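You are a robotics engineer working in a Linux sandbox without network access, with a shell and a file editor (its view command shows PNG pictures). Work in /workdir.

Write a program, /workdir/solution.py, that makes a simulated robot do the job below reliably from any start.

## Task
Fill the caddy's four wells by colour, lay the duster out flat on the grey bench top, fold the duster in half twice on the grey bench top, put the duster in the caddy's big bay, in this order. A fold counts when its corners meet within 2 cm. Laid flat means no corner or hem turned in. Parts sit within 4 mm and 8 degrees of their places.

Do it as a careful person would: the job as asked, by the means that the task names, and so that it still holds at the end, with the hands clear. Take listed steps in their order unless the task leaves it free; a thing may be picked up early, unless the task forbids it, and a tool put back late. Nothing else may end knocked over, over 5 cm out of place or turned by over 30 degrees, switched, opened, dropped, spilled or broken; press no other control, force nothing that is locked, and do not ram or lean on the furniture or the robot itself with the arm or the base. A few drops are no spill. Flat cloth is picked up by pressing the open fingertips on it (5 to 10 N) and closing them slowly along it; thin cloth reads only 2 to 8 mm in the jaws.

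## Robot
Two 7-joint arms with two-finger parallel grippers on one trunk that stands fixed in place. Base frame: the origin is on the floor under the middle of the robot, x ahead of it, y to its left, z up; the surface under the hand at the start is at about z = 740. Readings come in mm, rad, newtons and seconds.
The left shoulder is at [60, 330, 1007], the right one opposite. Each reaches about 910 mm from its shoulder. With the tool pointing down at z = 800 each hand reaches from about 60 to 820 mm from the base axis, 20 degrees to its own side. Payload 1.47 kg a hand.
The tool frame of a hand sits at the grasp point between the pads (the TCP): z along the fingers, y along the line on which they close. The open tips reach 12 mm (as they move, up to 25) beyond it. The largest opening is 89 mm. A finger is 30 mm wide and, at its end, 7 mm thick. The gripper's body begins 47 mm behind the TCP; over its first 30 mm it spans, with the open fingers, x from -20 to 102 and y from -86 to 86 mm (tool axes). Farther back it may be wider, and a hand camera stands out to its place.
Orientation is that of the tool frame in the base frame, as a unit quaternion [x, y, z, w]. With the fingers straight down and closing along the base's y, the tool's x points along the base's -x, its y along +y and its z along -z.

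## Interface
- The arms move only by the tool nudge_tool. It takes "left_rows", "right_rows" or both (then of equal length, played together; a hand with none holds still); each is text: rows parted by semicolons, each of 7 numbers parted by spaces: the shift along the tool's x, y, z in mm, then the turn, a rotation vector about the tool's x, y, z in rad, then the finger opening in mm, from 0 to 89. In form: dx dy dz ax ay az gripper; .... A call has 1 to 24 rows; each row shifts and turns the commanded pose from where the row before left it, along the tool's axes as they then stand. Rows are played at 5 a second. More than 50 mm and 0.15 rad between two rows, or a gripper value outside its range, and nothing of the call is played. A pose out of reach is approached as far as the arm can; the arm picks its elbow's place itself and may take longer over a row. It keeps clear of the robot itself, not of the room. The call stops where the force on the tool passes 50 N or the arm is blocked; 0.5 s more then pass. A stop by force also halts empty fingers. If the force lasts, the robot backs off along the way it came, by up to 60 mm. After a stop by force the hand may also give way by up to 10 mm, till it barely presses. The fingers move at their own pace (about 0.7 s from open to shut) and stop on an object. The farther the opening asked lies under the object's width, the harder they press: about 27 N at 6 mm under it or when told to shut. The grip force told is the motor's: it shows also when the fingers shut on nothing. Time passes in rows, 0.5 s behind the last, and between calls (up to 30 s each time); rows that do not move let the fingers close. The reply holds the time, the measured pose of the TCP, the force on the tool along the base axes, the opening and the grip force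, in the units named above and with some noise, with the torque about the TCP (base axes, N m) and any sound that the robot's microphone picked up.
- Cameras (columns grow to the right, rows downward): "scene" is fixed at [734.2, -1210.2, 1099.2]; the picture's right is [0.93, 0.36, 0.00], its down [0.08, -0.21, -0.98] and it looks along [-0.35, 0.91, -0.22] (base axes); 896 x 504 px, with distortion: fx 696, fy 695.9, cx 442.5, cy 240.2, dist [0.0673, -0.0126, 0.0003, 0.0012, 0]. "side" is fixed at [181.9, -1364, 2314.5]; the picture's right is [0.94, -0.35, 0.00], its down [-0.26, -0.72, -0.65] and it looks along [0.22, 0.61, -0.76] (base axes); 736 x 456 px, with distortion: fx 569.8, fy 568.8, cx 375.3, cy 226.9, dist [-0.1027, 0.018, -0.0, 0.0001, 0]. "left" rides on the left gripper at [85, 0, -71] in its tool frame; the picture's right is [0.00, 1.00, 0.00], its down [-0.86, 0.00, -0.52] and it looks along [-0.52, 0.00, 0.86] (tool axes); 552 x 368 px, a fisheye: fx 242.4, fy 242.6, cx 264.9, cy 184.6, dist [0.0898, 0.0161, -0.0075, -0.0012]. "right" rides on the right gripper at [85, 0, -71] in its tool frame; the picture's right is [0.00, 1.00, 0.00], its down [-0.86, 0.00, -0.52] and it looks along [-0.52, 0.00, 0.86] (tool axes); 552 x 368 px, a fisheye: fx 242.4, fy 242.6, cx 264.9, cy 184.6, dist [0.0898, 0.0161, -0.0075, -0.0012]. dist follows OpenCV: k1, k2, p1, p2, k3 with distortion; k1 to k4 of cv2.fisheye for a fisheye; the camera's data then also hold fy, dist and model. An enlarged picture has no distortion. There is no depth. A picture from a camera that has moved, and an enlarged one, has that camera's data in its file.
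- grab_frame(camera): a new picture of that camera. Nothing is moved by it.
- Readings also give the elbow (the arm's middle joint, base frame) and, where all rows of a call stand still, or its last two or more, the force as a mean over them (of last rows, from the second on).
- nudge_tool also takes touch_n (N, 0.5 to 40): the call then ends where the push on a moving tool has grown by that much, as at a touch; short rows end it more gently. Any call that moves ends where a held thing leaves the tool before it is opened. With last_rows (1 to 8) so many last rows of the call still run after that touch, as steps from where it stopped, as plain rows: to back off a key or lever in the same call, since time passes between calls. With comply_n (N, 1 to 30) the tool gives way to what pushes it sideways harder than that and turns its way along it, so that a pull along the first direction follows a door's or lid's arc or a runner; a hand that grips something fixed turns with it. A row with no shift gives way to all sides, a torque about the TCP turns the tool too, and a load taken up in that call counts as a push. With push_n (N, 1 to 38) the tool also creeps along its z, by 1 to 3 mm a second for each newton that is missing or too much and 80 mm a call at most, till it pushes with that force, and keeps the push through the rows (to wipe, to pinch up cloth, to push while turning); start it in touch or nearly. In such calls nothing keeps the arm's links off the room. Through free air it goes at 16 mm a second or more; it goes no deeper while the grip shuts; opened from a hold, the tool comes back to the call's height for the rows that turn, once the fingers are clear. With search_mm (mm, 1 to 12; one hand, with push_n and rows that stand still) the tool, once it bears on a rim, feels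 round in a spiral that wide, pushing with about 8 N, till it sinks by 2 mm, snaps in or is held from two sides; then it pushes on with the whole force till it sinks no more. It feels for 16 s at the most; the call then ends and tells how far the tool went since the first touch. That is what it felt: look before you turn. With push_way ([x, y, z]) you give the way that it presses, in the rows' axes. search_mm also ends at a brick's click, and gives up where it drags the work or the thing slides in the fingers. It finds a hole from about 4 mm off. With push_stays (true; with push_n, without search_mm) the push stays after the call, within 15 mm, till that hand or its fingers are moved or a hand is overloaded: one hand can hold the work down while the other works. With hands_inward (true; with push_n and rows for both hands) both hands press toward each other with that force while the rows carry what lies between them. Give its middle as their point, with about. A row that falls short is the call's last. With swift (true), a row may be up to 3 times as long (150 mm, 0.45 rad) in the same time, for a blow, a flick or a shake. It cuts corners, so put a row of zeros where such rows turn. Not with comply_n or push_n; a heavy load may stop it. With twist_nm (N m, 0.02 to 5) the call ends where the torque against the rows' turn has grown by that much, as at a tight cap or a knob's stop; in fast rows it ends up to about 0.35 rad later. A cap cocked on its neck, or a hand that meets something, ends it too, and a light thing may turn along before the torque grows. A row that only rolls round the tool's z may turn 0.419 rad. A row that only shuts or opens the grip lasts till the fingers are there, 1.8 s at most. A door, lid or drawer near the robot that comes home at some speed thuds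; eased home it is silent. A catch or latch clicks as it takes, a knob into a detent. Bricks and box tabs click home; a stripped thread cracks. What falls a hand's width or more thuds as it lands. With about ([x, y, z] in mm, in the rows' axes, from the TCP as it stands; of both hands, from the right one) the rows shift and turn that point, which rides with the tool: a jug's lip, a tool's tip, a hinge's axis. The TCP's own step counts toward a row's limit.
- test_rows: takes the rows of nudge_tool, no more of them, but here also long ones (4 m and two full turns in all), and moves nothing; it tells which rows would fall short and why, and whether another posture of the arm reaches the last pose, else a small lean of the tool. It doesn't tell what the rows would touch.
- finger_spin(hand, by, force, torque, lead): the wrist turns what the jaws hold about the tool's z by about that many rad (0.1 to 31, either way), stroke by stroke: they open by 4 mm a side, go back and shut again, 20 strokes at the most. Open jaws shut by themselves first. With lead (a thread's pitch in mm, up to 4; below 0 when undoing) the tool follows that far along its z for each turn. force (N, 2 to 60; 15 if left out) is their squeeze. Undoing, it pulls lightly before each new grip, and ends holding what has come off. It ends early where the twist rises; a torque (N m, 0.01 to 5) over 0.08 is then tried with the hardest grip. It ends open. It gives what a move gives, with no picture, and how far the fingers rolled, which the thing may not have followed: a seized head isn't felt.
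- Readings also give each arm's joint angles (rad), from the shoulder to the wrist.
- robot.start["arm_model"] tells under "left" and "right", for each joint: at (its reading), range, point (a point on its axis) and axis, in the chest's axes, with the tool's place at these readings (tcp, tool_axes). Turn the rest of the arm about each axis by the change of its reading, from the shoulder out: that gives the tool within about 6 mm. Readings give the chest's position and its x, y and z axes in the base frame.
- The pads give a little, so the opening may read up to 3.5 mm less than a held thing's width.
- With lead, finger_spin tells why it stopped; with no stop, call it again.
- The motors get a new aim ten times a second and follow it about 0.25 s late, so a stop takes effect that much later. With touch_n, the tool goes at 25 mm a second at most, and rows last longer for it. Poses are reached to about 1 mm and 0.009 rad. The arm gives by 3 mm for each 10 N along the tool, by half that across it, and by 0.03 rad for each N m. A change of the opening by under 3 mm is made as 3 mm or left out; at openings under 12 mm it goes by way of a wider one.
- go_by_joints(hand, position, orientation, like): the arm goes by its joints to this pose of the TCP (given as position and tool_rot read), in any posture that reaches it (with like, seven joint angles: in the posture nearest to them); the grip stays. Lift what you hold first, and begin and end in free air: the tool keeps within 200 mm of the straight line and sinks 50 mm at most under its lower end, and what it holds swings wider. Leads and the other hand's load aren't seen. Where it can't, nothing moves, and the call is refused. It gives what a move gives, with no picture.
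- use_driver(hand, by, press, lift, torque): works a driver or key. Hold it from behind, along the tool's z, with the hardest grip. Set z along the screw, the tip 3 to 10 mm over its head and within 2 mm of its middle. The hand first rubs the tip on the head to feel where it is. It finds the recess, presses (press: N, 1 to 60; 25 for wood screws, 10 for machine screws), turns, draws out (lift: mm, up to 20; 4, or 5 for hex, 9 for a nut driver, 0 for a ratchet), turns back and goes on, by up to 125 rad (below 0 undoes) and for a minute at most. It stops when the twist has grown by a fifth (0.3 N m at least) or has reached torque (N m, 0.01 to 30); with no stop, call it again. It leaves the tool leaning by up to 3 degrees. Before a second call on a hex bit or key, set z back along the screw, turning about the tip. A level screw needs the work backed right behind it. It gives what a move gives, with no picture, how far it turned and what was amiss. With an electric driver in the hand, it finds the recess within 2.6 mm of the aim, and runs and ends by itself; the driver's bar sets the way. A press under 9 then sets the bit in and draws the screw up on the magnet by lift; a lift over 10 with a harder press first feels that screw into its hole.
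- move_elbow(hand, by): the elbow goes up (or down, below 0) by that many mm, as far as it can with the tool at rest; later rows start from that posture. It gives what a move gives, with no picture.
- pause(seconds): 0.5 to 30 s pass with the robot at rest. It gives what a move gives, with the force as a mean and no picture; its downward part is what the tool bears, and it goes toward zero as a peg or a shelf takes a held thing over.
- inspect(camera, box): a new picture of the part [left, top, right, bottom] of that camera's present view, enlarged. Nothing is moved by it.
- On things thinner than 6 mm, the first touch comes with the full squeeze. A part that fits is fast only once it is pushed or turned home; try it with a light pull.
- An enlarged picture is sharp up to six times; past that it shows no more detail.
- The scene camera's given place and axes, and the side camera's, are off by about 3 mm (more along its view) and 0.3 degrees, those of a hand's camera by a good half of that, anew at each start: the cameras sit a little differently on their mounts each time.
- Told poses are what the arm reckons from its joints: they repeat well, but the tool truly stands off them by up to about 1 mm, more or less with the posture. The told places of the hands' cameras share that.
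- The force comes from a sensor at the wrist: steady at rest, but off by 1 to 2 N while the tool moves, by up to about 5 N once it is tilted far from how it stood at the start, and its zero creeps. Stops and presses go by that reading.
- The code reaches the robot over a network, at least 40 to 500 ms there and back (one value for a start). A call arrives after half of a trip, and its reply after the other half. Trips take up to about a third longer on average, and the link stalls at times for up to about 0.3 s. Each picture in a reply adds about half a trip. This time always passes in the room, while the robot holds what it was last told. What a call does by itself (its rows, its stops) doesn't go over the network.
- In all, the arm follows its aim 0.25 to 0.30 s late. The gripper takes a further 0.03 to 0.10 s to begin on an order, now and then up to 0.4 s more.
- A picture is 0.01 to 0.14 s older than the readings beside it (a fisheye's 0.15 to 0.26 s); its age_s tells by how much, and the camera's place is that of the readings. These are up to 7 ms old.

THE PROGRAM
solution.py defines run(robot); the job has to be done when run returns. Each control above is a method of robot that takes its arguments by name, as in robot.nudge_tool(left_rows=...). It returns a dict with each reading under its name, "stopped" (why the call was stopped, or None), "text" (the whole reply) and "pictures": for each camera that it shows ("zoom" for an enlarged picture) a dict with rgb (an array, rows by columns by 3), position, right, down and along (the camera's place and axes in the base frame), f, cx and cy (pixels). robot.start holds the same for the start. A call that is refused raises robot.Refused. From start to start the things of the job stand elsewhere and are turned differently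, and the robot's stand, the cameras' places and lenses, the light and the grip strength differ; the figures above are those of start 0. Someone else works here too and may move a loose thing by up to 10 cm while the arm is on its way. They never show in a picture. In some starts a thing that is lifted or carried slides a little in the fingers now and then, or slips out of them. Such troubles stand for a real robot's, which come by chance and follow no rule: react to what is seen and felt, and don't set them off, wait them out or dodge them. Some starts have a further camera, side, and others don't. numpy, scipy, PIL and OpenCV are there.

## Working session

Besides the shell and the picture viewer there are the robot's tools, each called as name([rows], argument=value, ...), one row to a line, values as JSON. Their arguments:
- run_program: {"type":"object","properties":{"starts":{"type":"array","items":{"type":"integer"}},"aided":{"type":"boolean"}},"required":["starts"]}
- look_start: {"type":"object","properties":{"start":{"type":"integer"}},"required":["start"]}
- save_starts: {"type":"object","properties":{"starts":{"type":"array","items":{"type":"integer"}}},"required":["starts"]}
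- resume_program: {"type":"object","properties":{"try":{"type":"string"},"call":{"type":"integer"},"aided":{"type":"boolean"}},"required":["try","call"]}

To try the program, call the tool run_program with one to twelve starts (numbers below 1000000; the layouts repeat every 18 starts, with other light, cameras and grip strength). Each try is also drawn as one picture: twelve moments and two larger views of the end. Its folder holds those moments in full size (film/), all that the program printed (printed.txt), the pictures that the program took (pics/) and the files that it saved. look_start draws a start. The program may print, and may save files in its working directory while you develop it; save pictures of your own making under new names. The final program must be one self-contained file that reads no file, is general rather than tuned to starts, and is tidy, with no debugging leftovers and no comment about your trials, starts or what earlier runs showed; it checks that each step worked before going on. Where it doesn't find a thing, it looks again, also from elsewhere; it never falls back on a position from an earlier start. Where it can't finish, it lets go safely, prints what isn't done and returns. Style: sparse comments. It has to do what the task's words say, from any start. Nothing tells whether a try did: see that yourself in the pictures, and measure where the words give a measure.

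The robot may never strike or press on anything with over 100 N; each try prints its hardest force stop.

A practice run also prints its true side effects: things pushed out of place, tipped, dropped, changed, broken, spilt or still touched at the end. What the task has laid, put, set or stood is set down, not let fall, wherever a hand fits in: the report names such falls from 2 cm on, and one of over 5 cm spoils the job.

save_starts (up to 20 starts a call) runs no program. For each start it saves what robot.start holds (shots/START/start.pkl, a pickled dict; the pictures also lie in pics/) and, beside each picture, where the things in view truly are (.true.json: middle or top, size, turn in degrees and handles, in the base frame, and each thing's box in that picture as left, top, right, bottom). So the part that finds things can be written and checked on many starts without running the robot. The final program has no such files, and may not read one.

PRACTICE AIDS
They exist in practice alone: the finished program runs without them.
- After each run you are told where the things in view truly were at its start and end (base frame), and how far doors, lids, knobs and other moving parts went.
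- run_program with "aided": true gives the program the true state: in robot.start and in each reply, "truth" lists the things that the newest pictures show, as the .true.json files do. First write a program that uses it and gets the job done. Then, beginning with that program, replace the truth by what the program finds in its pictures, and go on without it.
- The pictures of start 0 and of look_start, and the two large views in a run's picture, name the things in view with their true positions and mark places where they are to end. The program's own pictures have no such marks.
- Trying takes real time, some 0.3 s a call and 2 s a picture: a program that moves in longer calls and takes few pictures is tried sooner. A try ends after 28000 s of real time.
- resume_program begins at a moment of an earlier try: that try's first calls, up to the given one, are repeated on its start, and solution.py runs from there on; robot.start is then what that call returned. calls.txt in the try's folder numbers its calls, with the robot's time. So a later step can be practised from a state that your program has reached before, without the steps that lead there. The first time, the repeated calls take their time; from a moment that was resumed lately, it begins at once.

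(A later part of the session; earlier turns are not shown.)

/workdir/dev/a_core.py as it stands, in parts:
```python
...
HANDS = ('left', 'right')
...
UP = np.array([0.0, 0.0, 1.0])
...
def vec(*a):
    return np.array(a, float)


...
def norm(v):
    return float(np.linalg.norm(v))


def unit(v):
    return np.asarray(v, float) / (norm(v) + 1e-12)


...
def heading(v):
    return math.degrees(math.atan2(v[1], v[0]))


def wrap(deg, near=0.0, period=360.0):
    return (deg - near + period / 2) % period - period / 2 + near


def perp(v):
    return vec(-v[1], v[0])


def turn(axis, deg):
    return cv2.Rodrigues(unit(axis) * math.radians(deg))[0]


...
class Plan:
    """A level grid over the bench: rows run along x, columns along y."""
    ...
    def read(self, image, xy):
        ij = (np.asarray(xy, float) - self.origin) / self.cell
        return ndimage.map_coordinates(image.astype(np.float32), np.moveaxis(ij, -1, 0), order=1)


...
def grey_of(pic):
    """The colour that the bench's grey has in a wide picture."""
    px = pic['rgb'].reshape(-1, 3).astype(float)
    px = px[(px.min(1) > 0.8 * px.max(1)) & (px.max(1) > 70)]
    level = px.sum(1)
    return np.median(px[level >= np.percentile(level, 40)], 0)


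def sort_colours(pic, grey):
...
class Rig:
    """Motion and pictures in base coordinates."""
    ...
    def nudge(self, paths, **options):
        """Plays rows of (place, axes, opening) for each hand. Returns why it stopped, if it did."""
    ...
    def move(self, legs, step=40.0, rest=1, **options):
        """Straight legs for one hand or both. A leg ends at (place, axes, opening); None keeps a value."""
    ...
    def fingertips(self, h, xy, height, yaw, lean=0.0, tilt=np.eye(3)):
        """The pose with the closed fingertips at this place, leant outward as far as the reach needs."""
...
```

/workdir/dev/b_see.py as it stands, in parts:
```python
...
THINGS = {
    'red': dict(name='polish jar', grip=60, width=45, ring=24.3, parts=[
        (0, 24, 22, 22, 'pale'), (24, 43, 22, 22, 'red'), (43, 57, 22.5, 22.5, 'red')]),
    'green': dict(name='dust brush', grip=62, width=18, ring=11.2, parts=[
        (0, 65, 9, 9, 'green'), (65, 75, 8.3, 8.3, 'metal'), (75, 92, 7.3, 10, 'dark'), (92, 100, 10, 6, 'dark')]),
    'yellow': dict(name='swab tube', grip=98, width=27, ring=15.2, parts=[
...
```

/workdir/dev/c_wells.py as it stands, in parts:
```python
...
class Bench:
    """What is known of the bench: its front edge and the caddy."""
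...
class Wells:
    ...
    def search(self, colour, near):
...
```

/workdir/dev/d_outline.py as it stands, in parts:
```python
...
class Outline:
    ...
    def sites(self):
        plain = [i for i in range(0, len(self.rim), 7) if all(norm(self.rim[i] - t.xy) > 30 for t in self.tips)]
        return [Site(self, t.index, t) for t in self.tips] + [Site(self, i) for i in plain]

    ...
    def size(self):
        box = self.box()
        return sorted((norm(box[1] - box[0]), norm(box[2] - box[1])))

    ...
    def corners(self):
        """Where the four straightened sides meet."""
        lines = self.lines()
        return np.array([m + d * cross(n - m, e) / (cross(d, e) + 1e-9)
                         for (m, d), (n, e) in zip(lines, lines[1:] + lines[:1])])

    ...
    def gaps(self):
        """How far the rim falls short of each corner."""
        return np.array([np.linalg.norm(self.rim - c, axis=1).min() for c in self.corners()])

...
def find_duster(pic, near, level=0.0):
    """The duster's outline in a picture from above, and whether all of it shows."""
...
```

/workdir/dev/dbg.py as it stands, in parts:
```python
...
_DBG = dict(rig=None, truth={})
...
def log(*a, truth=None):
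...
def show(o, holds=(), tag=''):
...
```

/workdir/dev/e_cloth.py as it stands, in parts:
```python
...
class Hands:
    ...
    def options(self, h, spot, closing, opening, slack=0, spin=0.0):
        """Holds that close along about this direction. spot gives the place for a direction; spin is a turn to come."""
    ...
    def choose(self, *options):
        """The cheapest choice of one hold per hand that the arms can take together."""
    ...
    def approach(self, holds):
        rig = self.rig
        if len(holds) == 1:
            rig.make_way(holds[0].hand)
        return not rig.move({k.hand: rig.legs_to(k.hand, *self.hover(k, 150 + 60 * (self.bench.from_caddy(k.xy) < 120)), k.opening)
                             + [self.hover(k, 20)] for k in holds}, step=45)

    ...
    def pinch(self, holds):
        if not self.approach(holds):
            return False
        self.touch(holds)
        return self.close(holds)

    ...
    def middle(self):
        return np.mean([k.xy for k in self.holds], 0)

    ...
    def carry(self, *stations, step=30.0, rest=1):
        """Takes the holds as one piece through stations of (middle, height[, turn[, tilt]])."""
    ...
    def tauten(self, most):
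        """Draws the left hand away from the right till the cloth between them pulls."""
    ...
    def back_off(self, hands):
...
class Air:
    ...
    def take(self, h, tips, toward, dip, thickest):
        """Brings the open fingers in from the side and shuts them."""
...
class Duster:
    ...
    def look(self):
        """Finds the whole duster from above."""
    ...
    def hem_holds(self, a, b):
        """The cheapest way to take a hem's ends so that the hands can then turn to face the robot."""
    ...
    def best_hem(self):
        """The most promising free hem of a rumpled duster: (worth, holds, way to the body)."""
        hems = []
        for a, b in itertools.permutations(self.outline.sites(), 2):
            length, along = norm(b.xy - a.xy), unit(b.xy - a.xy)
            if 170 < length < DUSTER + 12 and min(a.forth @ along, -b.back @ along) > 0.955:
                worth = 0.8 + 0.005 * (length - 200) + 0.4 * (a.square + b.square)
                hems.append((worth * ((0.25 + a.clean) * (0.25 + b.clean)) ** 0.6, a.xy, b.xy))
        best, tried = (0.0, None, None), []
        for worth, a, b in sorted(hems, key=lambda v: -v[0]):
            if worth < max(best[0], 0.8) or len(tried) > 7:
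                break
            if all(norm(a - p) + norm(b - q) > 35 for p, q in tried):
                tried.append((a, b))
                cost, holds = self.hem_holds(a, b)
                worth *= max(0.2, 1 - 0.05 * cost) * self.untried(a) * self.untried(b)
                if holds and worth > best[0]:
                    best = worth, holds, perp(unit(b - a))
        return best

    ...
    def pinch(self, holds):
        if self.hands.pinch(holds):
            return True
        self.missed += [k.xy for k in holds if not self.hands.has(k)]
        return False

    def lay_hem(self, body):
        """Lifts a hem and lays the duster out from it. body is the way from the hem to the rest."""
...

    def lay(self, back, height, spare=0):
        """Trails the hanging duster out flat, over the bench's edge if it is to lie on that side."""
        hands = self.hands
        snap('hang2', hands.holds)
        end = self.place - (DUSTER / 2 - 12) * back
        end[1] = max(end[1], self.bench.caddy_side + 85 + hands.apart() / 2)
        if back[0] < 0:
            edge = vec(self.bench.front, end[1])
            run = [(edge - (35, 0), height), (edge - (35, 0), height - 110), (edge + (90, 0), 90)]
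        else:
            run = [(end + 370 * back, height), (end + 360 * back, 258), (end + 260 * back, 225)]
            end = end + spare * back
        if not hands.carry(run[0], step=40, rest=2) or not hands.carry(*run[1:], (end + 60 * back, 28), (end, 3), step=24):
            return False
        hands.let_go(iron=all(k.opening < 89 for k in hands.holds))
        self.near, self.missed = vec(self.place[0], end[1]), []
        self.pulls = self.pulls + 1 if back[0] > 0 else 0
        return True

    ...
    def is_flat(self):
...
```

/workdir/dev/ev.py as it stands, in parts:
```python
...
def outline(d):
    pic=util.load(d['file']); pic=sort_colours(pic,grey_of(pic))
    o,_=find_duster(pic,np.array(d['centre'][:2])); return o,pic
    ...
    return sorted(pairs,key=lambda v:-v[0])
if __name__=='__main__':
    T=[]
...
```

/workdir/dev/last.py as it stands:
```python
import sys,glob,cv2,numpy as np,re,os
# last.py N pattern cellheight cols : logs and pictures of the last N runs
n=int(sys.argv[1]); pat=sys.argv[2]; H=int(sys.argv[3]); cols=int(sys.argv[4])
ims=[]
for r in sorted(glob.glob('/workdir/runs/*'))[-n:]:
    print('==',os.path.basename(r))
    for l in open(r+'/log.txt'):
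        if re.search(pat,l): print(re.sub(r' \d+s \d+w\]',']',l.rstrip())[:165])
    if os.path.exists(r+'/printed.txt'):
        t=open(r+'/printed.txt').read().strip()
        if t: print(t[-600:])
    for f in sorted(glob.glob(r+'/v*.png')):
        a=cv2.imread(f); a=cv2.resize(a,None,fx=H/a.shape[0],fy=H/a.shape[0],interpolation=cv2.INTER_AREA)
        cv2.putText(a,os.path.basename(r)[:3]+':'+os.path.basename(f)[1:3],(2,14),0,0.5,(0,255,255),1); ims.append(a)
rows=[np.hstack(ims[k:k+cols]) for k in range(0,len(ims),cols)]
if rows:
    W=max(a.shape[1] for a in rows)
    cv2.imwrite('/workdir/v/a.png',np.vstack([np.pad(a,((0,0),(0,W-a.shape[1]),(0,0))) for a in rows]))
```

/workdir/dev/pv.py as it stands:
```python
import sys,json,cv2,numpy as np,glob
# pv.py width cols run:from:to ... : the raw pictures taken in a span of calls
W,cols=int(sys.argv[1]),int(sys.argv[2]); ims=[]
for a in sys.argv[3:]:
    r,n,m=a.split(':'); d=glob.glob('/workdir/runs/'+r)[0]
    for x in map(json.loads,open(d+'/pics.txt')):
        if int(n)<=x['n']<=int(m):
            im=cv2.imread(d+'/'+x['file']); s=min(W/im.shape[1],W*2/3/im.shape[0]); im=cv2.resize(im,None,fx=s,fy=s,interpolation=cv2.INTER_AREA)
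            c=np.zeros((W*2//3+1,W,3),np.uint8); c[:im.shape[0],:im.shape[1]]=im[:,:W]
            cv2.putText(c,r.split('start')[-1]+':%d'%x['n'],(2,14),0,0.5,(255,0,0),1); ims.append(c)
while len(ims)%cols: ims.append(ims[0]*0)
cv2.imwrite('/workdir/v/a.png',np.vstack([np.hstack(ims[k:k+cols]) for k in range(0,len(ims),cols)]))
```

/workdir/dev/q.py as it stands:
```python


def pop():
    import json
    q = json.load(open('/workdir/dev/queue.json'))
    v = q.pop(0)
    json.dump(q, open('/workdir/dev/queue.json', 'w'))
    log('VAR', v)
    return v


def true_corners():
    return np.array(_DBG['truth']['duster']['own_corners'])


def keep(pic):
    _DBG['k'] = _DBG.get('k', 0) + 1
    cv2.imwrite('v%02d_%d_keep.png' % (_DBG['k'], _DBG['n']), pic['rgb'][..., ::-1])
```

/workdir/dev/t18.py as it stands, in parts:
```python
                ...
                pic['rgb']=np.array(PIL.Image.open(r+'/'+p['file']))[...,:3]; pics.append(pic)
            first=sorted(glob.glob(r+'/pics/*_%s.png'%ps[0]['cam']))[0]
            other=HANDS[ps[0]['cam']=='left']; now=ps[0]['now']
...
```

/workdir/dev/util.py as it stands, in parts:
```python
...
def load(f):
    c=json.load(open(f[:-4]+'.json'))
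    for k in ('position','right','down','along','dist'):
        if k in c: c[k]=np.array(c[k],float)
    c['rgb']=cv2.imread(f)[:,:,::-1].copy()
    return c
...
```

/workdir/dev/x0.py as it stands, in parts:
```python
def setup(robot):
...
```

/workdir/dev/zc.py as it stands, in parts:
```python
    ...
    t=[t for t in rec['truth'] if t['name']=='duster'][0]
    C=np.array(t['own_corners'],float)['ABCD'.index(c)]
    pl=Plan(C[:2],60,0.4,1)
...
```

```bash
cd /workdir/dev; cat > x9.py <<'EOF'


def ear(d, tag, name='B'):
    o = d.look()
    d.is_flat()
    C = true_corners()['ABCD'.index(name)]
    pl = Plan(C[:2], 60, 0.4, 1)
    im = np.dstack([pl.take(_DBG['pic'], _DBG['pic']['rgb'][..., k]) for k in (2, 1, 0)]).astype(np.uint8)[::-1, ::-1].copy()
    cv2.putText(im, tag, (2, 290), 0, 0.7, (255, 0, 0), 2)
    _DBG['k'] = _DBG.get('k', 0) + 1
    cv2.imwrite('v%02d_%d_ear.png' % (_DBG['k'], _DBG['n']), im)
    cs = o.corners()
    i = np.linalg.norm(cs - C[:2], axis=1).argmin()
    return cs[i], unit(cs[i] - cs[i - 2]), o.gaps()[i]


def wipe(d, corner, out, inboard=62, cant=3, force=4):
    hands, rig = d.hands, d.rig
    xy = corner - inboard * out
    holds = hands.choose(sum([hands.options(h, lambda _: xy, out, 89) for h in HANDS], []))
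    k = holds[0]
    k.opening = 14
    tilt = turn(np.r_[-perp(out), 0], cant)
    hands.approach(holds)
    pose = lambda s, z: rig.fingertips(k.hand, xy + s * out, z, k.yaw, k.lean, tilt)
    rig.move({k.hand: [pose(0, 14), pose(0, -12)]}, step=4, touch_n=3, rest=0)
    p, R = rig.pose(k.hand)
    log('wipe', k.hand, k.yaw, k.lean, R[:, 2] @ np.r_[out, 0])
    rig.nudge({k.hand: [(p + np.r_[out, 0] * (w - 14) / 2, R, w) for w in np.r_[14, 14, np.linspace(14, 86, 19), 86]]}, push_n=force)
    hands.back_off([k.hand])


def flip(d, i):
    hands = d.hands
    cs = d.outline.corners()
    a, b = cs[i - 1], cs[i]
    cost, holds = d.hem_holds(a, b)
    body = perp(unit(b - a))
    d.pinch(holds)
    left, right = sorted(hands.holds, key=lambda k: k.hand)
    here, spin = hands.middle(), wrap(90 - heading(left.xy - right.xy))
    back = -vec(np.sign((turn(UP, spin)[:2, :2] @ body)[0]), 0)
    (hands.carry((here + 25 * body, 90), (here + 70 * body, 305), (d.place, 305, spin))
     and hands.tauten(30) and d.lay(back, 305))


def run(robot):
    rig, d = setup(robot)
    d.bench.caddy_side = -125
    d.place = vec(570, 135)
    v = pop()
    c, out, gap = ear(d, 'start', v['c'])
    for act in v['do']:
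        if act == 'flip':
            cs = d.outline.corners()
            flip(d, int(np.argmin([cs[i][0] + cs[i - 1][0] for i in range(4)])))
        elif act == 'wipe':
            wipe(d, c, out, **v.get('w', {}))
        c, out, gap = ear(d, act, v['c'])
        if gap < 5.5:
            break
EOF
echo '[{"c":"B","do":["wipe","flip","wipe","wipe"]}]' > queue.json; ./mk.sh a_core.py dbg.py b_see.py c_wells.py d_outline.py e_cloth.py x0.py q.py x9.py
```

```text
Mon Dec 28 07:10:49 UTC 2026
```

resume_program(try="055_start62", call=145, aided=true)

```text
start 62: the program ran to its end; ended at 389 s after 32 calls; force stops 0; side effects: none; picture: runs/056_start62/film.png
truly, at the start (base frame, mm): screen spray middle [492.0, -357.0, 800.0], turned 153.0 degrees; swab tube middle [437.0, 70.0, 789.0], turned -46.0 degrees; dust brush middle [427.0, -100.0, 790.0], turned -77.0 degrees; polish jar middle [513.0, 111.0, 768.0], turned -4.0 degrees; duster middle [623.0, 407.0, 763.0], its own corners [[648.0, 505.0, 745.0], [681.0, 422.0, 743.0], [524.0, 328.0, 741.0], [613.0, 468.0, 742.0]], 23% lying open; grey bench top top [735.0, 170.0, 740.0], turned -90.0 degrees; caddy's big bay top [588.0, -175.0, 744.0], turned -90.0 degrees; cleaning caddy middle [620.0, -175.0, 755.0], turned -90.0 degrees
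truly, at the end (base frame, mm): screen spray middle [718.0, -102.0, 804.0], turned 156.0 degrees; swab tube middle [718.0, -152.0, 793.0], turned -93.0 degrees; dust brush middle [718.0, -192.0, 794.0], turned -108.0 degrees; polish jar middle [718.0, -242.0, 772.0], turned -48.0 degrees; duster middle [637.0, 129.0, 744.0], its own corners [[694.0, -13.0, 743.0], [554.0, -8.0, 741.0], [569.0, 264.0, 742.0], [686.0, 239.0, 742.0]], 68% lying open; grey bench top top [735.0, 170.0, 740.0], turned -90.0 degrees; caddy's big bay top [589.0, -175.0, 744.0], turned -90.0 degrees; new port board middle [518.0, -685.0, 757.0], turned -90.0 degrees; scrap tray middle [575.0, -548.0, 752.0], turned 0.0 degrees; spares board middle [575.0, -685.0, 748.0], turned -90.0 degrees; fresh battery middle [601.0, -685.0, 757.0], turned -90.0 degrees
```

```bash
cd /workdir; python3 dev/last.py 1 '.' 300 6
```

```text
== 056_start62
[1] VAR {'c': 'B', 'do': ['wipe', 'flip', 'wipe', 'wipe']}
[3] flat? 0.93 [292. 293. 284. 288.] [13.  5.  4.  2.] 105.8 (1.00 0.74 0.14 0.07) | TRUE 446,-19,741 725,11,741 729,280,746 440,274,741 0.98
[5] wipe left 46.8 0 0.05
[9] flat? 0.93 [290. 291. 286. 288.] [12.  6.  5.  1.] 58.5 (1.00 0.74 0.15 0.06) | TRUE 446,-18,741 725,11,741 729,280,745 440,274,741 0.98
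[11] touch left [454.5 241.9] 1.61 0 0.40
[12] touch right [458.6  15.6] 1.61 0 0.80
[13] pinched (2.60 3.80)
[15] taut 20.4 209.8 True 2.60 2.60
[17] hang2 | TRUE 557,33,1026 588,19,811 622,277,792 555,250,1026 0.21
[25] wipe left -33.1 0 0.05
```

View /workdir/v/a.png

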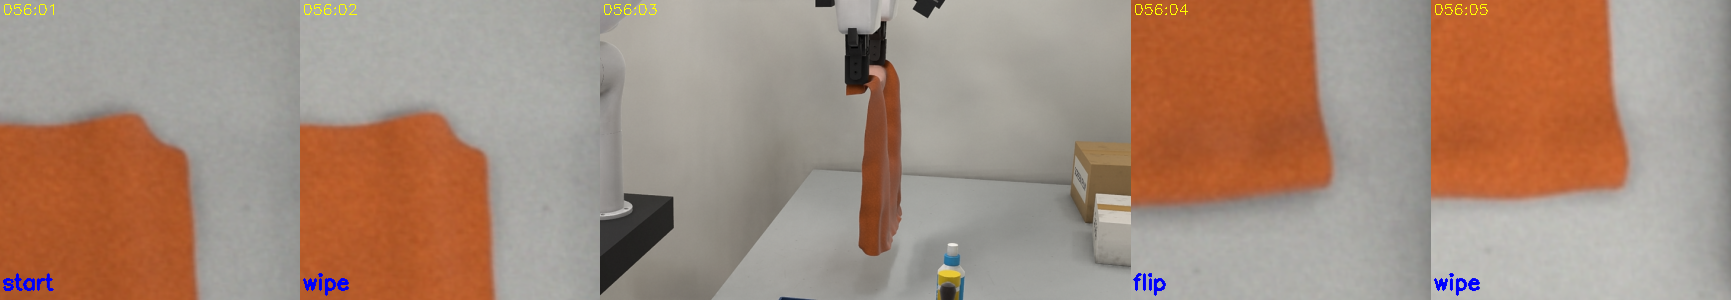

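```bash
cd /workdir/dev; python3 - <<'EOF'
s=open('e_cloth.py').read()
s=s.replace("def lay(self, back, height, spare=0):","def lay(self, back, height, spare=0, out=35):")
s=s.replace("run = [(edge - (35, 0), height), (edge - (35, 0), height - 110), (edge + (90, 0), 90)]","run = [(edge - (out, 0), height), (edge - (out, 0), height - 110), (edge + (90, 0), 90)]")
open('e_cloth.py','w').write(s)
s=open('x9.py').read()
s=s.replace("d.lay(back, 305))","d.lay(back, 305, out=85))")
s=s.replace("""        if gap < 5.5:
            break
""","")
s=s.replace("        elif act == 'wipe':","""        elif act == 'near':
            cs = d.outline.corners()
            i = int(np.argmax([cs[i][0] + cs[i - 1][0] for i in range(4)]))
            d.pinch(d.hem_holds(cs[i - 1], cs[i])[1])
            d.lay_hem(perp(unit(cs[i] - cs[i - 1])))
        elif act == 'wipe':""")
open('x9.py','w').write(s)
EOF
echo '[{"c":"B","do":["flip","wipe","near"]}]' > queue.json; ./mk.sh a_core.py dbg.py b_see.py c_wells.py d_outline.py e_cloth.py x0.py q.py x9.py
```

```text
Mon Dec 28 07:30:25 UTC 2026
```

resume_program(try="055_start62", call=145, aided=true)

```text
start 62: the program ran to its end; ended at 412 s after 40 calls; force stops 0; side effects: none; picture: runs/057_start62/film.png
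truly, at the start (base frame, mm): screen spray middle [492.0, -357.0, 800.0], turned 153.0 degrees; swab tube middle [437.0, 70.0, 789.0], turned -46.0 degrees; dust brush middle [427.0, -100.0, 790.0], turned -77.0 degrees; polish jar middle [513.0, 111.0, 768.0], turned -4.0 degrees; duster middle [623.0, 407.0, 763.0], its own corners [[648.0, 505.0, 745.0], [681.0, 422.0, 743.0], [524.0, 328.0, 741.0], [613.0, 468.0, 742.0]], 23% lying open; grey bench top top [735.0, 170.0, 740.0], turned -90.0 degrees; caddy's big bay top [588.0, -175.0, 744.0], turned -90.0 degrees; cleaning caddy middle [620.0, -175.0, 755.0], turned -90.0 degrees
truly, at the end (base frame, mm): screen spray middle [718.0, -102.0, 804.0], turned 156.0 degrees; swab tube middle [718.0, -152.0, 793.0], turned -93.0 degrees; dust brush middle [718.0, -192.0, 794.0], turned -108.0 degrees; polish jar middle [718.0, -242.0, 772.0], turned -48.0 degrees; duster middle [632.0, 136.0, 744.0], its own corners [[679.0, 10.0, 748.0], [516.0, -13.0, 750.0], [492.0, 275.0, 741.0], [684.0, 237.0, 764.0]], 76% lying open; grey bench top top [735.0, 170.0, 740.0], turned -90.0 degrees; caddy's big bay top [589.0, -175.0, 744.0], turned -90.0 degrees; new port board middle [518.0, -685.0, 757.0], turned -90.0 degrees; scrap tray middle [575.0, -548.0, 752.0], turned 0.0 degrees; spares board middle [575.0, -685.0, 748.0], turned -90.0 degrees; fresh battery middle [601.0, -685.0, 757.0], turned -90.0 degrees
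```

```bash
cd /workdir; python3 dev/last.py 1 'flat|wipe|hang' 300 6
```

```text
== 057_start62
[1] VAR {'c': 'B', 'do': ['flip', 'wipe', 'near']}
[3] flat? 0.94 [290. 293. 286. 288.] [13.  6.  4.  1.] 87.8 (1.00 0.82 0.11 0.08) | TRUE 446,-19,741 725,11,741 729,280,746 440,274,741 0.98
[11] hang2 | TRUE 553,40,1027 569,23,808 599,291,799 554,251,1028 0.2
[20] wipe left -41.3 0 0.05
[31] hang2 | TRUE 540,55,1053 580,-3,821 607,275,798 553,238,1047 0.16
```

View /workdir/v/a.png

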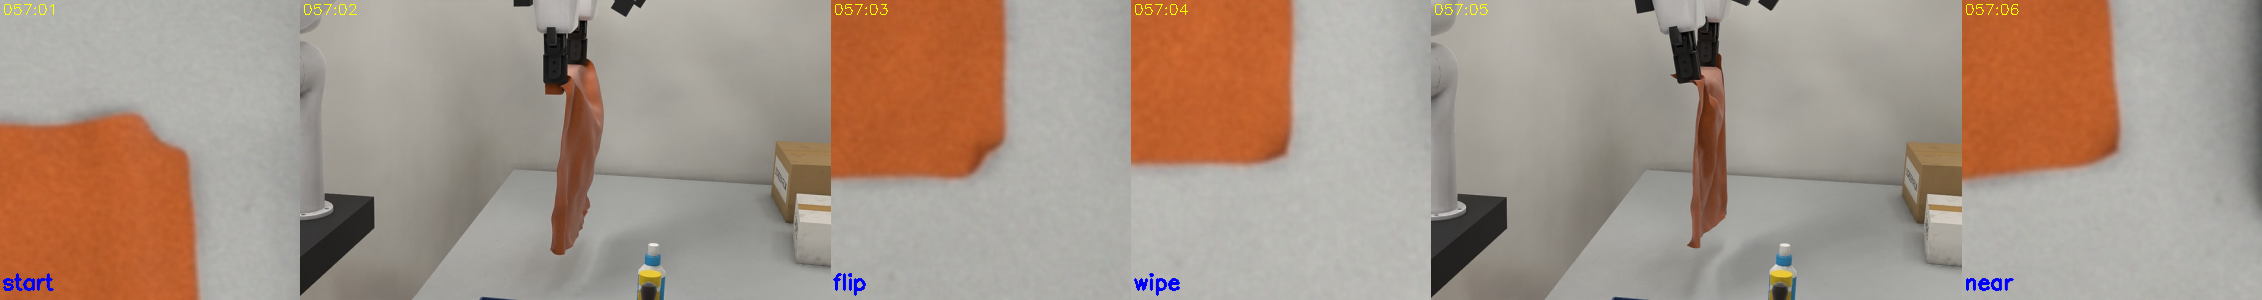

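```bash
cd /workdir; cat > dev/sd.py <<'EOF'
import sys,glob,re,numpy as np,json,os
rows=[]
for d in sorted(sum([glob.glob('/workdir/runs/%s_start*'%a) for a in sys.argv[1:]],[])):
    L=open(d+'/log.txt').read().split('\n'); st=None
    recs=[json.loads(l) for l in open(d+'/pics.txt')]
    for l in L:
        if '] tip' in l: C=np.array([[float(v) for v in c.split(',')] for c in l.split('TRUE ')[1].split()[:4]]); n=int(l.split()[0][1:])
        m=re.search(r'pinched \(([\d.]+)\) \[(.*?)\] (-5|-95) ',l)
        if m and float(m[1])>0.6:
            rec=[x for x in recs if x['n']<=n][-1]
            from scipy.spatial.transform import Rotation as R
            top=np.array(rec['now']['right_position'])+R.from_quat(rec['now']['right_tool_rot']).apply([0,0,26])
            g=np.array([float(v) for v in m[2].split()]); c=C-top; o=np.argsort(-c[:,2])
            st=dict(id=d.split('start')[-1]+':%d'%n,w=float(m[1]),g=g,to=int(m[3]),c=c[o])
        if '] taut' in l and st and 'T' not in st: st['T']=float(l.split()[5])
        if '] >> ' in l:
            if st and 'T' in st:
                n2=int(l.split()[0][1:]); rec=[x for x in recs if x['n']<=n2][-1]
                st['open']=[t for t in rec['truth'] if t['name']=='duster'][0]['lies_open']; st['res']=l.split('>> ')[1][:3]; rows.append(st)
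            st=None
for s in sorted(rows,key=lambda s:np.linalg.norm(s['c'][1:3]-s['g'],axis=1).min()):
    f=lambda v:'%4d%4d%5d'%tuple(v)
    print('%-7s d%3d w%.1f %3d g%s |%s |%s |%s T%d %.2f %s'%(s['id'],np.linalg.norm(s['c'][1:3]-s['g'],axis=1).min(),s['w'],s['to'],f(s['g']),f(s['c'][1]),f(s['c'][2]),f(s['c'][3]),s['T'],s['open'],s['res']))
EOF
python3 dev/sd.py 035 055
```

```text
40:221  d 19 w2.0  -5 g -42 -24 -174 | -57 -13 -167 | -74 -54 -179 |  58   2 -303 T233 0.52 unf
43:237  d 21 w2.4 -95 g  32  53 -170 |  -7  -9   25 |  51  57 -179 |  59  14 -235 T285 0.55 hem
54:274  d 22 w2.2 -95 g  30  13 -210 |  12   0 -202 |  44  -4 -207 | -32  36 -321 T280 0.65 hem
42:270  d 23 w2.7  -5 g -33  -7 -202 |  27  49 -179 | -34 -24 -185 |   7  23 -312 T290 0.74 hem
57:340  d 24 w3.6  -5 g -14  14 -218 | -58 -53 -170 |   4   0 -220 |  68  43 -325 T256 0.32 unf
44:247  d 26 w2.0 -95 g  32  38 -190 |  36  53 -167 |  50  74 -201 | -36   0 -319 T239 0.80 hem
52:218  d 30 w3.2  -5 g -36  17 -206 | -18 -19 -207 | -63   9 -218 |  61  33 -331 T234 0.41 unf
48:119  d 32 w3.2  -5 g  -8  34 -190 | -21  62 -179 | -34 -25 -184 |  50  19 -303 T246 0.40 unf
58:219  d 35 w2.0  -5 g -13 -44 -166 | -45 -37 -177 |  19  45 -224 |  14  42 -317 T156 0.43 hem
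40:411  d 35 w2.8  -5 g -53  22 -171 | -83  11 -155 | -24 -47 -185 |  65   5 -311 T228 0.43 out
51:117  d 35 w2.4  -5 g  -8  30 -178 | -35  19 -199 | -45  31 -214 |  49  73 -325 T218 0.51 unf
49:184  d 37 w2.0  -5 g -84  -7 -172 |  73  15 -179 |-118 -14 -186 |  55  21 -292 T247 0.84 hem
42:362  d 38 w2.4  -5 g -21  18 -174 | -39 -25 -146 | -13  -4 -203 |  68  74 -295 T259 0.82 out
53:155  d 42 w2.3  -5 g -25  26 -204 |  62  44 -138 | -45  24 -166 |  12  18 -300 T253 0.48 unf
52:307  d 42 w2.9  -5 g -15  21 -190 | -38 -54 -142 |  16  -6 -194 |  51  39 -270 T240 0.48 unf
43:297  d 42 w2.4 -95 g  -6  49 -206 |   6 -48 -161 |  11  12 -195 | -45  28 -291 T298 0.63 hem
48:379  d 42 w2.4  -5 g -26  11 -218 |   7   3 -167 |   4  28 -194 |   9  65 -296 T278 0.57 out
51:208  d 43 w2.4  -5 g -31  40 -202 |  -1 -40 -189 | -18   0 -205 |  40  46 -321 T267 0.70 hem
47:339  d 46 w2.4  -5 g -58  35 -182 | -28   4 -163 |  33  29 -213 |  19  23 -289 T261 0.63 hem
59:131  d 46 w2.3  -5 g -43  19 -170 | -52  61 -188 | -66 -63 -210 |  61  49 -345 T240 0.95 hem
52:378  d 47 w2.3  -5 g -40  30 -214 | -20  -1 -185 | -34 -44 -197 |  32  51 -306 T314 0.64 unf
49:265  d 49 w2.0 -95 g -50  42 -228 |  18 -22 -187 | -13  48 -195 | -67   7 -319 T305 0.59 hem
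42:232  d 50 w3.2 -95 g  17  42 -190 |  30 -34 -138 |  39  20 -229 | -33  38 -299 T247 0.39 unf
45:176  d 50 w3.6 -95 g  17  54 -196 |   4 101 -185 |  28 -13 -209 |  42  81 -237 T232 0.42 unf
47:165  d 50 w4.0 -95 g -12  14 -190 |  76 -30 -146 |  29   7 -217 | -12  -1 -271 T244 0.44 hem
50:340  d 51 w2.1  -5 g -36  47 -202 | -48 -75 -148 |  -2  11 -214 |  28  53 -299 T315 0.71 out
41:207  d 52 w2.0 -95 g  31  36 -218 | -61  -1 -150 |   0  21 -177 |  16  64 -295 T312 0.47 hem
48:329  d 54 w3.6 -95 g -21  53 -170 |  30   5 -159 |  25  34 -189 | -47 -29 -283 T232 0.38 unf
61:300  d 54 w2.4 -95 g   8  18 -174 |   7  -7  -19 |   5 -31 -195 |  -8 -27 -199 T221 0.24 unf
55:200  d 60 w2.4  -5 g -12  26 -211 | -34 -85 -160 |  -7 -27 -184 |  31  44 -301 T300 0.57 unf
55:161  d 60 w3.5 -95 g  28  26 -214 | -11 -29 -174 |  -6 -11 -183 | -38  52 -303 T296 0.28 unf
52:416  d 61 w2.3  -5 g -34  51 -198 | -13  -4 -181 | -36 -30 -195 |  43  54 -281 T290 0.63 unf
40:260  d 63 w2.5  -5 g -66  26 -174 | -49 -40 -155 | -28 -24 -178 |  16  29 -284 T269 0.67 hem
50:168  d 64 w3.7  -5 g -28  27 -218 |  -7 -67 -174 |  12 -21 -220 |  44  43 -327 T268 0.34 unf
55:276  d 65 w2.9  -5 g -29  12 -222 | -24 -40 -166 |  23  20 -184 |  30  60 -305 T310 0.65 hem
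43:144  d 65 w3.2 -95 g  11  30 -206 |  80  -5 -179 |  29 -23 -239 | -14  24 -319 T264 0.42 hem
51:168  d 68 w2.4  -5 g -51  35 -186 | -36 -29 -168 |  20   3 -218 |  21  49 -311 T276 0.54 unf
44:165  d 70 w2.9  -5 g -31  35 -182 | -13 -24 -150 |  41 -29 -163 | -17  65 -295 T271 0.61 hem
56:156  d 73 w2.3  -5 g -33  47 -226 | -40  -6 -174 | -53  -3 -177 | -10  77 -303 T318 0.61 hem
57:160  d 73 w2.4 -95 g  -5  26 -201 |  63  -1 -178 |  61  -1 -191 |  -2  26 -307 T263 0.64 hem
60:191  d 74 w2.0  -5 g -51  41 -170 |   5 -44 -176 | -17   4 -224 | -22  59 -321 T277 0.60 hem
48:158  d 74 w2.4 -95 g   6  49 -214 | -56 -58 -182 |  27 -19 -192 |  36   0 -320 T277 0.66 hem
57:378  d 74 w2.4  -5 g -41   0 -170 | -80 -56 -141 |  46 -56 -161 |   0  55 -298 T225 0.67 hem
56:117  d 75 w2.3 -95 g  -6  44 -178 |  41 -71 -159 | -59  84 -214 | -11 -28 -219 T268 0.53 unf
45:312  d 75 w2.0 -95 g -30  41 -206 |  37 -42 -119 |  15  -9 -172 | -25  27 -295 T297 0.53 hem
57:290  d 75 w3.2 -95 g   8  38 -226 | -45  22 -174 |  -3 -52 -181 | -56  25 -317 T292 0.38 unf
41:285  d 76 w2.4 -95 g  -9  28 -203 |  64  10 -155 |  62  10 -184 | -33  57 -309 T294 0.55 hem
54:134  d 76 w2.2  -5 g -20   5 -212 | -51 -22 -147 |  61  16 -173 |  18   9 -299 T302 0.59 hem
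47:300  d 77 w2.9  -5 g -56  28 -182 | -20 -58 -177 |  19  14 -191 |   0  48 -299 T310 0.22 unf
61:137  d 78 w2.4  -5 g   4  43 -256 | -37  34 -189 |  48 -13 -224 |  46  43 -350 T277 0.62 hem
42:119  d 79 w2.4  -5 g -45  46 -174 |  51 -28 -176 | -29 -29 -193 |  19  37 -305 T246 0.76 hem
62:118  d 80 w2.6  -5 g -53  44 -190 | -21 -30 -187 |  23  -8 -199 | -21  56 -290 T288 0.74 hem
46:167  d 81 w2.4 -95 g  22  41 -246 |  75  28 -186 |  -7 -30 -210 |  14 -11 -334 T318 0.63 hem
55:123  d 82 w3.5 -95 g  20  30 -246 | -14 -64 -195 | -26 -25 -206 |  27 -10 -344 T302 0.32 unf
60:301  d 84 w2.3 -95 g -20  30 -218 | -82  26 -147 |  10 -34 -174 | -32  50 -305 T307 0.43 unf
61:458  d 84 w2.9  -5 g -47  42 -202 |  19 -43 -143 |  28  10 -219 | -29  40 -294 T281 0.47 out
52:454  d 84 w2.9 -95 g  15  41 -194 | -14 -13   -4 |  21 -39 -168 |   3 -11 -219 T257 0.36 out
58:130  d 86 w2.0 -95 g  10  51 -226 |   1 -27 -181 |   4 -33 -211 |   2  50 -322 T318 0.64 hem
41:157  d 86 w3.2  -5 g -26  32 -170 | -19 -48 -139 |  34 -38 -156 |  31  49 -287 T240 0.33 unf
43:377  d 86 w2.4  -5 g -42  33 -174 | -37 -62 -136 | -10 -10 -241 |  31  63 -297 T281 0.74 out
52:119  d 87 w2.9 -95 g  15  27 -206 |  15 -28  -66 |   2 -56 -185 | -17  -6 -271 T252 0.43 hem
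41:115  d 87 w3.2  -5 g   2  28 -242 |  35 -48 -203 |   4 -53 -211 |  70  16 -345 T285 0.40 unf
50:207  d 87 w2.1  -5 g -11  31 -233 | -55  -7 -168 |   5 -73 -187 |  18  60 -301 T321 0.64 hem
39:307  d 89 w2.4  -5 g -51  52 -186 | -43 -36 -178 |  12 -11 -234 |  30  54 -313 T277 0.59 hem
39:218  d 91 w2.0  -5 g -49  39 -170 | -26 -48 -193 |  23  66 -218 |  24 -39 -329 T241 0.66 unf
55:238  d 93 w2.4  -5 g -17  26 -221 | -62 -32 -159 |  44 -26 -176 |  37  30 -311 T307 0.63 unf
50:301  d 93 w2.8  -5 g -33  34 -279 | -28 -39 -221 |  18 -54 -261 |  15  55 -367 T328 0.61 unf
60:413  d 94 w2.3  -5 g -59  35 -194 |  24 -61 -203 |   5 -24 -225 |   0  68 -331 T256 0.58 hem
45:262  d 98 w2.0  -5 g -19  64 -166 | -44 -24 -200 |  -8 -40 -236 |   6  38 -336 T231 0.62 unf
39:147  d 99 w5.2  -5 g  16  35 -178 |  -2  -2    9 |  64 -48 -199 |  35 -43 -227 T239 0.31 unf
44:123  d100 w2.9  -5 g -17  36 -250 |  61  12 -192 | -55 -50 -212 |  20  31 -344 T302 0.43 unf
44:344  d101 w2.3  -5 g -37  18 -266 |  16 -35 -150 |  59  33 -238 | -17  42 -316 T365 0.54 out
58:299  d102 w2.4  -5 g -66  38 -186 |   0 -50 -147 |  10 -14 -228 | -11  67 -302 T298 0.64 hem
51:354  d105 w1.9  -5 g -48  51 -190 |  63 -60 -149 |  -4 -39 -224 |  28  42 -309 T259 0.55 hem
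53:117  d106 w3.4  -5 g  -5  56 -210 |  76  -7 -188 |  62 -25 -210 |   5 131 -262 T304 0.57 unf
52:257  d124 w2.9  -5 g -48  12 -238 | 112  12 -120 |  73  -7 -220 | -46  54 -303 T336 0.40 unf
53:193  d125 w1.5  -5 g -33  58 -182 |  53 -12 -124 |  39 -55 -141 |  -7  19 -297 T294 0.60 hem
41:379  d128 w2.0  -5 g -29  53 -214 | -31 -65 -156 |  10 -63 -179 |  13  41 -301 T308 0.59 out
```

```bash
cd /workdir/dev; cat util.py t15.py t16.py t14.py | head -70
```

```text
import json,glob,os,sys,pickle
import numpy as np,cv2
np.set_printoptions(precision=1,suppress=True,linewidth=170)
def load(f):
    c=json.load(open(f[:-4]+'.json'))
    for k in ('position','right','down','along','dist'):
        if k in c: c[k]=np.array(c[k],float)
    c['rgb']=cv2.imread(f)[:,:,::-1].copy()
    return c
def truth(s):
    th={}
    for f in glob.glob(f'/workdir/shots/{s}/pics/*.true.json'):
        for t in json.load(open(f))['things']: th[t['name']]=t
    return th
import pickle,sys
sys.path.insert(0,'/workdir')
from solution import *
s=pickle.load(open('/workdir/shots/0/start.pkl','rb'))
class R: start=s
rig=Rig(R())
for y in (20,100,190):
  air=Air(rig,None,vec(590,y))
  for h in HANDS:
    for p,Rm in air.viewpoints(h):
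        c=rig.chain[h];q=c.solve(p,Rm); print(y,h,np.round(p),None if q is None else (fmt(q.tolist()),np.round(c.forward(q)[2][[3,5]]).tolist()),round(c.spare(p,Rm)))
import pickle,sys
exec(open('a_core.py').read())
s=pickle.load(open('/workdir/shots/0/start.pkl','rb'))
ch={h:Chain(s['arm_model'][h],np.array(s['chest position']),s['chest axes']) for h in HANDS}
np.set_printoptions(precision=2,suppress=True,linewidth=200)
print(ch['left'].lo,ch['left'].hi,ch['right'].lo,ch['right'].hi,ch['left'].span,ch['left'].wrist_back,ch['left'].wrist_side)
for h in HANDS:
    for yaw in range(-180,180,45):
        print(h,yaw,ch[h].solve(vec(560,100+50*SIDE[h],770),tool(yaw)))
import pickle,sys
sys.path.insert(0,'/workdir')
from solution import *
import solution
s=pickle.load(open('/workdir/shots/0/start.pkl','rb'))
class R: start=s
rig=Rig(R())
c=rig.chain['left']
print(np.round(c.lo,2),np.round(c.hi,2)); print(np.round(c.points),np.round(c.axes,2),c.at,c.wrist_back,c.wrist_side)
top=at((590,20),600)
for toward,tips in ((-5,top+(-6,-41,-189)),(-5,top+(-37,2,-200)),(-5,top+(-30,50,-280)),(-95,top+(-3,50,-262)),(-95,top+(30,70,-200)),(-50,top+(-30,50,-230))):
    p,Rm=Air.pointing(tips,toward,20)
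    for pp in (p-130*Rm[:,2],p):
        q=c.solve(pp,Rm); print(toward,np.round(pp),None if q is None else (np.round(q,2).tolist(),np.round(c.forward(q)[2][3]).tolist()))
for x,y,h in ((550,130,360),(550,220,360),(410,220,345),(260,220,345),(260,220,235),(390,220,90),(700,220,3)):
  for yaw,lean in ((-90,25),(-90,0),(-45,0)):
    p,Rm=rig.fingertips('left',vec(x,y),h,yaw,lean); q=c.solve(p,Rm); print(x,y,h,yaw,lean,np.round(q,2).tolist(),np.round(c.forward(q)[2][3]).tolist())
```

```bash
cd /workdir/dev; cat > t20.py <<'EOF'
import sys,re,pickle
exec(open('util.py').read())
exec(''.join(open(f).read() for f in 'a_core.py dbg.py b_see.py c_wells.py d_outline.py e_cloth.py'.split()))
log=lambda *a,**k:None
os.chdir('/tmp')
LAY=[(295,-275),(345,-75),(295,-125),(395,-225),(395,-175),(395,-125),(495,-175),(495,-125),(395,-75),(395,-225),(445,-275),(445,-275),(295,-275),(495,-275),(445,-75),(445,-225),(295,-225),(395,-175)]
S=pickle.load(open('/workdir/shots/0/start.pkl','rb'))
class RB: start=S
def state(d,n):
    recs=[json.loads(l) for l in open(d+'/pics.txt')]
    rec=[x for x in recs if x['n']<=n][-1]
    pic=load(d+'/'+rec['file']); t=[t for t in rec['truth'] if t['name']=='duster'][0]
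    sort_colours(pic,grey_of(load(glob.glob(d+'/pics/*_%s.png'%rec['cam'])[0])) if 0 else grey_of(pic))
    rig=Rig(RB()); b=Bench(rig); F,y=LAY[int(d.split('start')[-1])%18]
    b.bay,b.ahead,b.front,b.caddy_side=vec(F+193,y-100),vec(1,0),F,y
    b.wells={c:b.bay+(130,v) for c,v in zip(THINGS,(-66.5,-16.5,24.5,72.4))}
    D=Duster(rig,b); D.outline,_=find_duster(pic,np.array(t['centre'][:2]))
    _DBG.update(n=n,pic=pic); _DBG['truth']['duster']=t
    return D,t
if __name__=='__main__':
  ims=[]
  for d in sorted(glob.glob('/workdir/runs/0[35]5_start*')):
    for l in open(d+'/log.txt'):
        if '>> unfurl' in l:
            n=int(l.split()[0][1:]); D,t=state(d,n)
            if 0.42<D.outline.share<0.9 and t['lies_open']>0.42 and min(D.outline.size())>165:
                w,holds,body=D.best_hem()
                _DBG['k']=0; show(D.outline,holds or [],'%.2f'%w); im=cv2.resize(cv2.imread('v01_%d.png'%n),(230,230),interpolation=cv2.INTER_AREA)
                cv2.putText(im,d[-2:]+':%d'%n,(2,14),0,0.5,(255,0,0),1); ims.append(im)
  while len(ims)%8: ims.append(ims[0]*0)
  cv2.imwrite('/workdir/v/a.png',np.vstack([np.hstack(ims[k:k+8]) for k in range(0,len(ims),8)]))
EOF
sed -i 's/if worth < max(best\[0\], 0.8) or len(tried) > 7:/if worth < max(best[0], 0.5) or len(tried) > 7:/' e_cloth.py; time python3 t20.py
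```

```text
real	0m34.330s
user	0m31.467s
sys	0m1.311s
```

View /workdir/v/a.png

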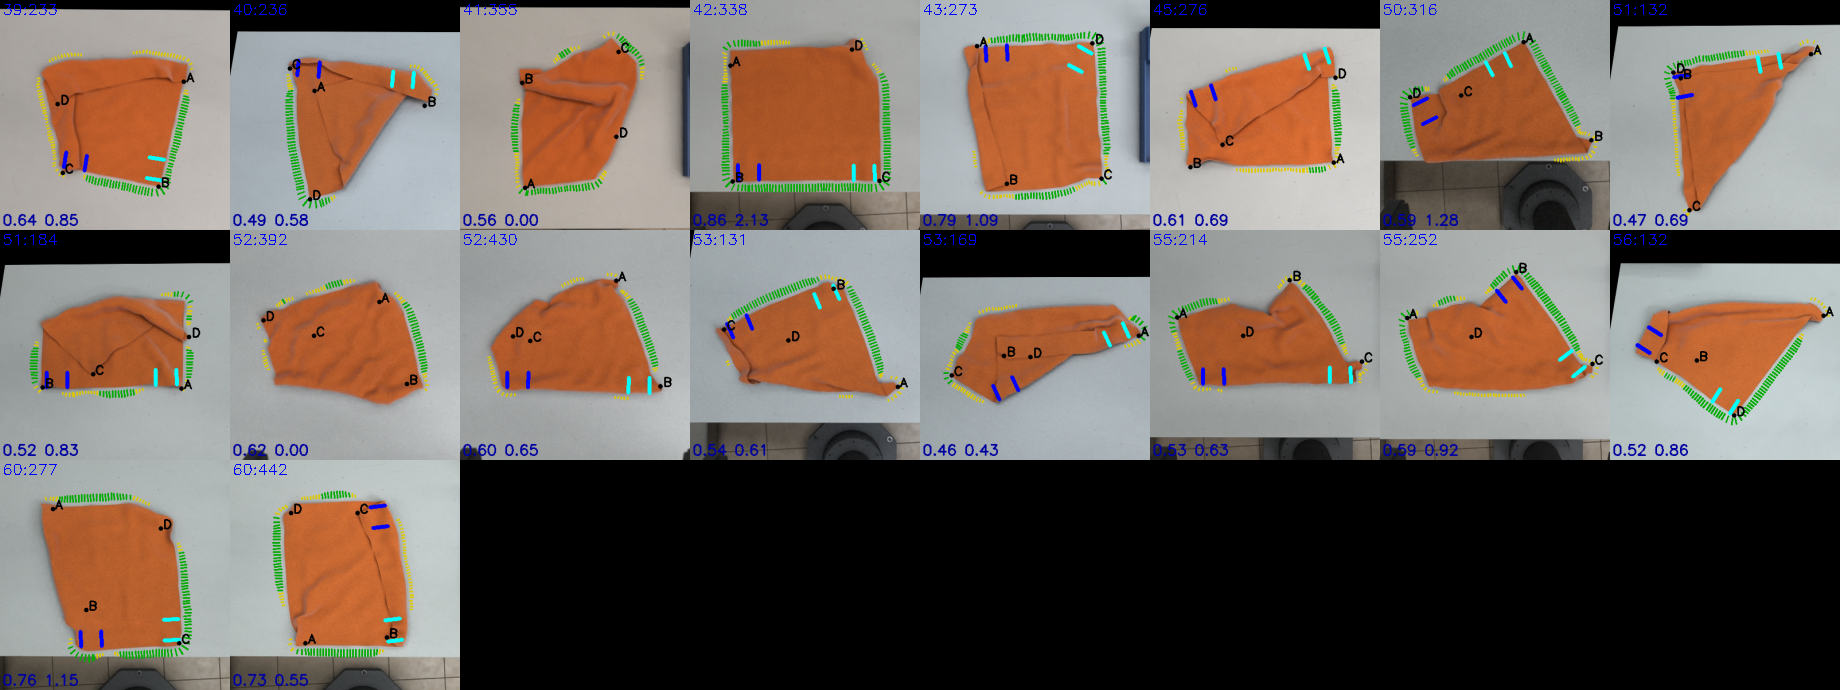

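```bash
cd /workdir/dev; cat > t21.py <<'EOF'
__name__='x'
exec(open('t20.py').read())
for r,n,p,q in (('055_start52',392,'B','A'),('055_start52',430,'B','A'),('055_start55',214,'C','B'),('055_start56',132,'D','A'),('055_start60',442,'D','A'),('055_start53',131,'B','C'),('035_start39',233,'B','A'),('035_start50',316,'B','A')):
    D,t=state('/workdir/runs/'+r,n); C=np.array(t['own_corners'])[:,:2]
    P,Q=C['ABCD'.index(p)],C['ABCD'.index(q)]
    print(r,n,P,Q,round(norm(P-Q)))
    out=[]
    for a,b in itertools.permutations(D.outline.sites(),2):
        L,al=norm(b.xy-a.xy),unit(b.xy-a.xy)
        if norm(a.xy-P)<70 and norm(b.xy-Q)<70 and L>150:
            w=(0.8+0.005*(L-200)+0.4*(a.square+b.square))*((0.25+a.clean)*(0.25+b.clean))**0.6
            out.append((w,L,min(a.forth@al,-b.back@al),a,b))
    ok=[v for v in out if v[2]>0.955]
    for w,L,c,a,b in sorted(out,key=lambda v:-v[0])[:1]+sorted(ok,key=lambda v:-v[0])[:2]:
        cost,h=D.hem_holds(a.xy,b.xy)
        print('   w %.2f L %d cos %.2f clean %.2f %.2f sq %.2f %.2f cost %.1f'%(w,L,c,a.clean,b.clean,a.square,b.square,cost),bool(h),a.xy,b.xy)
EOF
python3 t21.py
```

```text
055_start52 392 [465.  10.] [629.  65.] 173
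   w 0.75 L 210 cos 0.41 clean 0.85 0.48 sq 0.00 0.00 cost 1.2 True [496.8 -10.4] [659.1 124. ]
   w 0.50 L 162 cos 0.96 clean 0.28 0.68 sq 0.40 0.00 cost 0.0 False [460.4 -20.2] [617.1  23.8]
055_start52 430 [457. -72.] [668.  17.] 229
   w 0.51 L 195 cos 0.41 clean 0.84 0.20 sq 0.00 0.00 cost 0.0 False [505.9 -44.7] [662.7  72.9]
   w 0.47 L 173 cos 1.00 clean 0.84 0.24 sq 0.00 0.05 cost 0.0 False [505.9 -44.7] [667.9  16.8]
   w 0.47 L 187 cos 1.00 clean 0.67 0.24 sq 0.00 0.05 cost 0.0 False [492.3 -47.9] [667.9  16.8]
055_start55 214 [485. -13.] [648. 131.] 217
   w 0.77 L 213 cos 0.83 clean 0.24 0.51 sq 0.42 0.89 cost 0.0 False [480.3 -11.7] [641.5 127.9]
   w 0.71 L 162 cos 0.99 clean 0.54 0.51 sq 0.00 0.89 cost 0.0 False [509.   34.5] [641.5 127.9]
   w 0.64 L 175 cos 0.99 clean 0.34 0.51 sq 0.00 0.89 cost 0.0 False [496.6  28.1] [641.5 127.9]
055_start56 132 [525. 140.] [725. -39.] 268
   w 1.06 L 270 cos -0.33 clean 0.84 0.26 sq 0.88 0.00 cost 3.2 True [527.7 139.6] [748.  -16.5]
   w 0.89 L 209 cos 1.00 clean 0.84 0.31 sq 0.88 0.00 cost 3.2 True [527.7 139.6] [694.3  12.4]
   w 0.67 L 223 cos 1.00 clean 0.84 0.06 sq 0.88 0.00 cost 3.2 True [527.7 139.6] [704.4   2.6]
055_start60 442 [772. 199.] [511. 170.] 263
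   w 1.31 L 242 cos 0.50 clean 0.98 1.00 sq 0.00 0.00 cost 0.0 False [722.2 212. ] [506.5 100.7]
   w 1.03 L 216 cos 0.99 clean 0.98 0.53 sq 0.00 0.45 cost 0.0 False [722.2 212. ] [507.5 188.1]
   w 1.00 L 257 cos 0.99 clean 0.62 0.53 sq 0.01 0.45 cost 0.0 False [763.8 214.7] [507.5 188.1]
055_start53 131 [653.  90.] [572. 310.] 234
   w 1.03 L 224 cos 0.34 clean 0.90 0.79 sq 0.00 0.00 cost 0.0 True [599.8  49.9] [592.7 274.8]
   w 0.65 L 167 cos 1.00 clean 0.88 0.67 sq 0.00 0.00 cost 1.3 True [653.  133.6] [585.5 286.8]
   w 0.64 L 206 cos 1.00 clean 0.88 0.07 sq 0.00 0.83 cost 0.9 True [653.  133.6] [571.4 323.7]
035_start39 233 [474.  12.] [684. -39.] 216
   w 1.36 L 245 cos 1.00 clean 0.93 0.33 sq 0.94 0.74 cost 0.0 False [477.7  12.2] [716.6 -42.9]
   w 1.36 L 245 cos 1.00 clean 0.93 0.33 sq 0.94 0.74 cost 0.0 False [477.7  12.2] [716.6 -42.9]
   w 1.25 L 180 cos 1.00 clean 0.93 0.83 sq 0.94 0.00 cost 0.0 False [477.7  12.2] [653.8 -28.8]
035_start50 316 [476.  15.] [673. 151.] 239
   w 1.35 L 185 cos 1.00 clean 0.90 0.95 sq 0.00 0.97 cost 0.0 False [509.4  60.8] [671.  151.2]
   w 1.35 L 185 cos 1.00 clean 0.90 0.95 sq 0.00 0.97 cost 0.0 False [509.4  60.8] [671.  151.2]
   w 1.29 L 171 cos 1.00 clean 0.95 0.95 sq 0.00 0.97 cost 0.0 False [521.6  67.6] [671.  151.2]
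```

```bash
cd /workdir; python3 dev/pv.py 450 4 057_start62:12:29 057_start62:33:45
```

```text
(no output)
```

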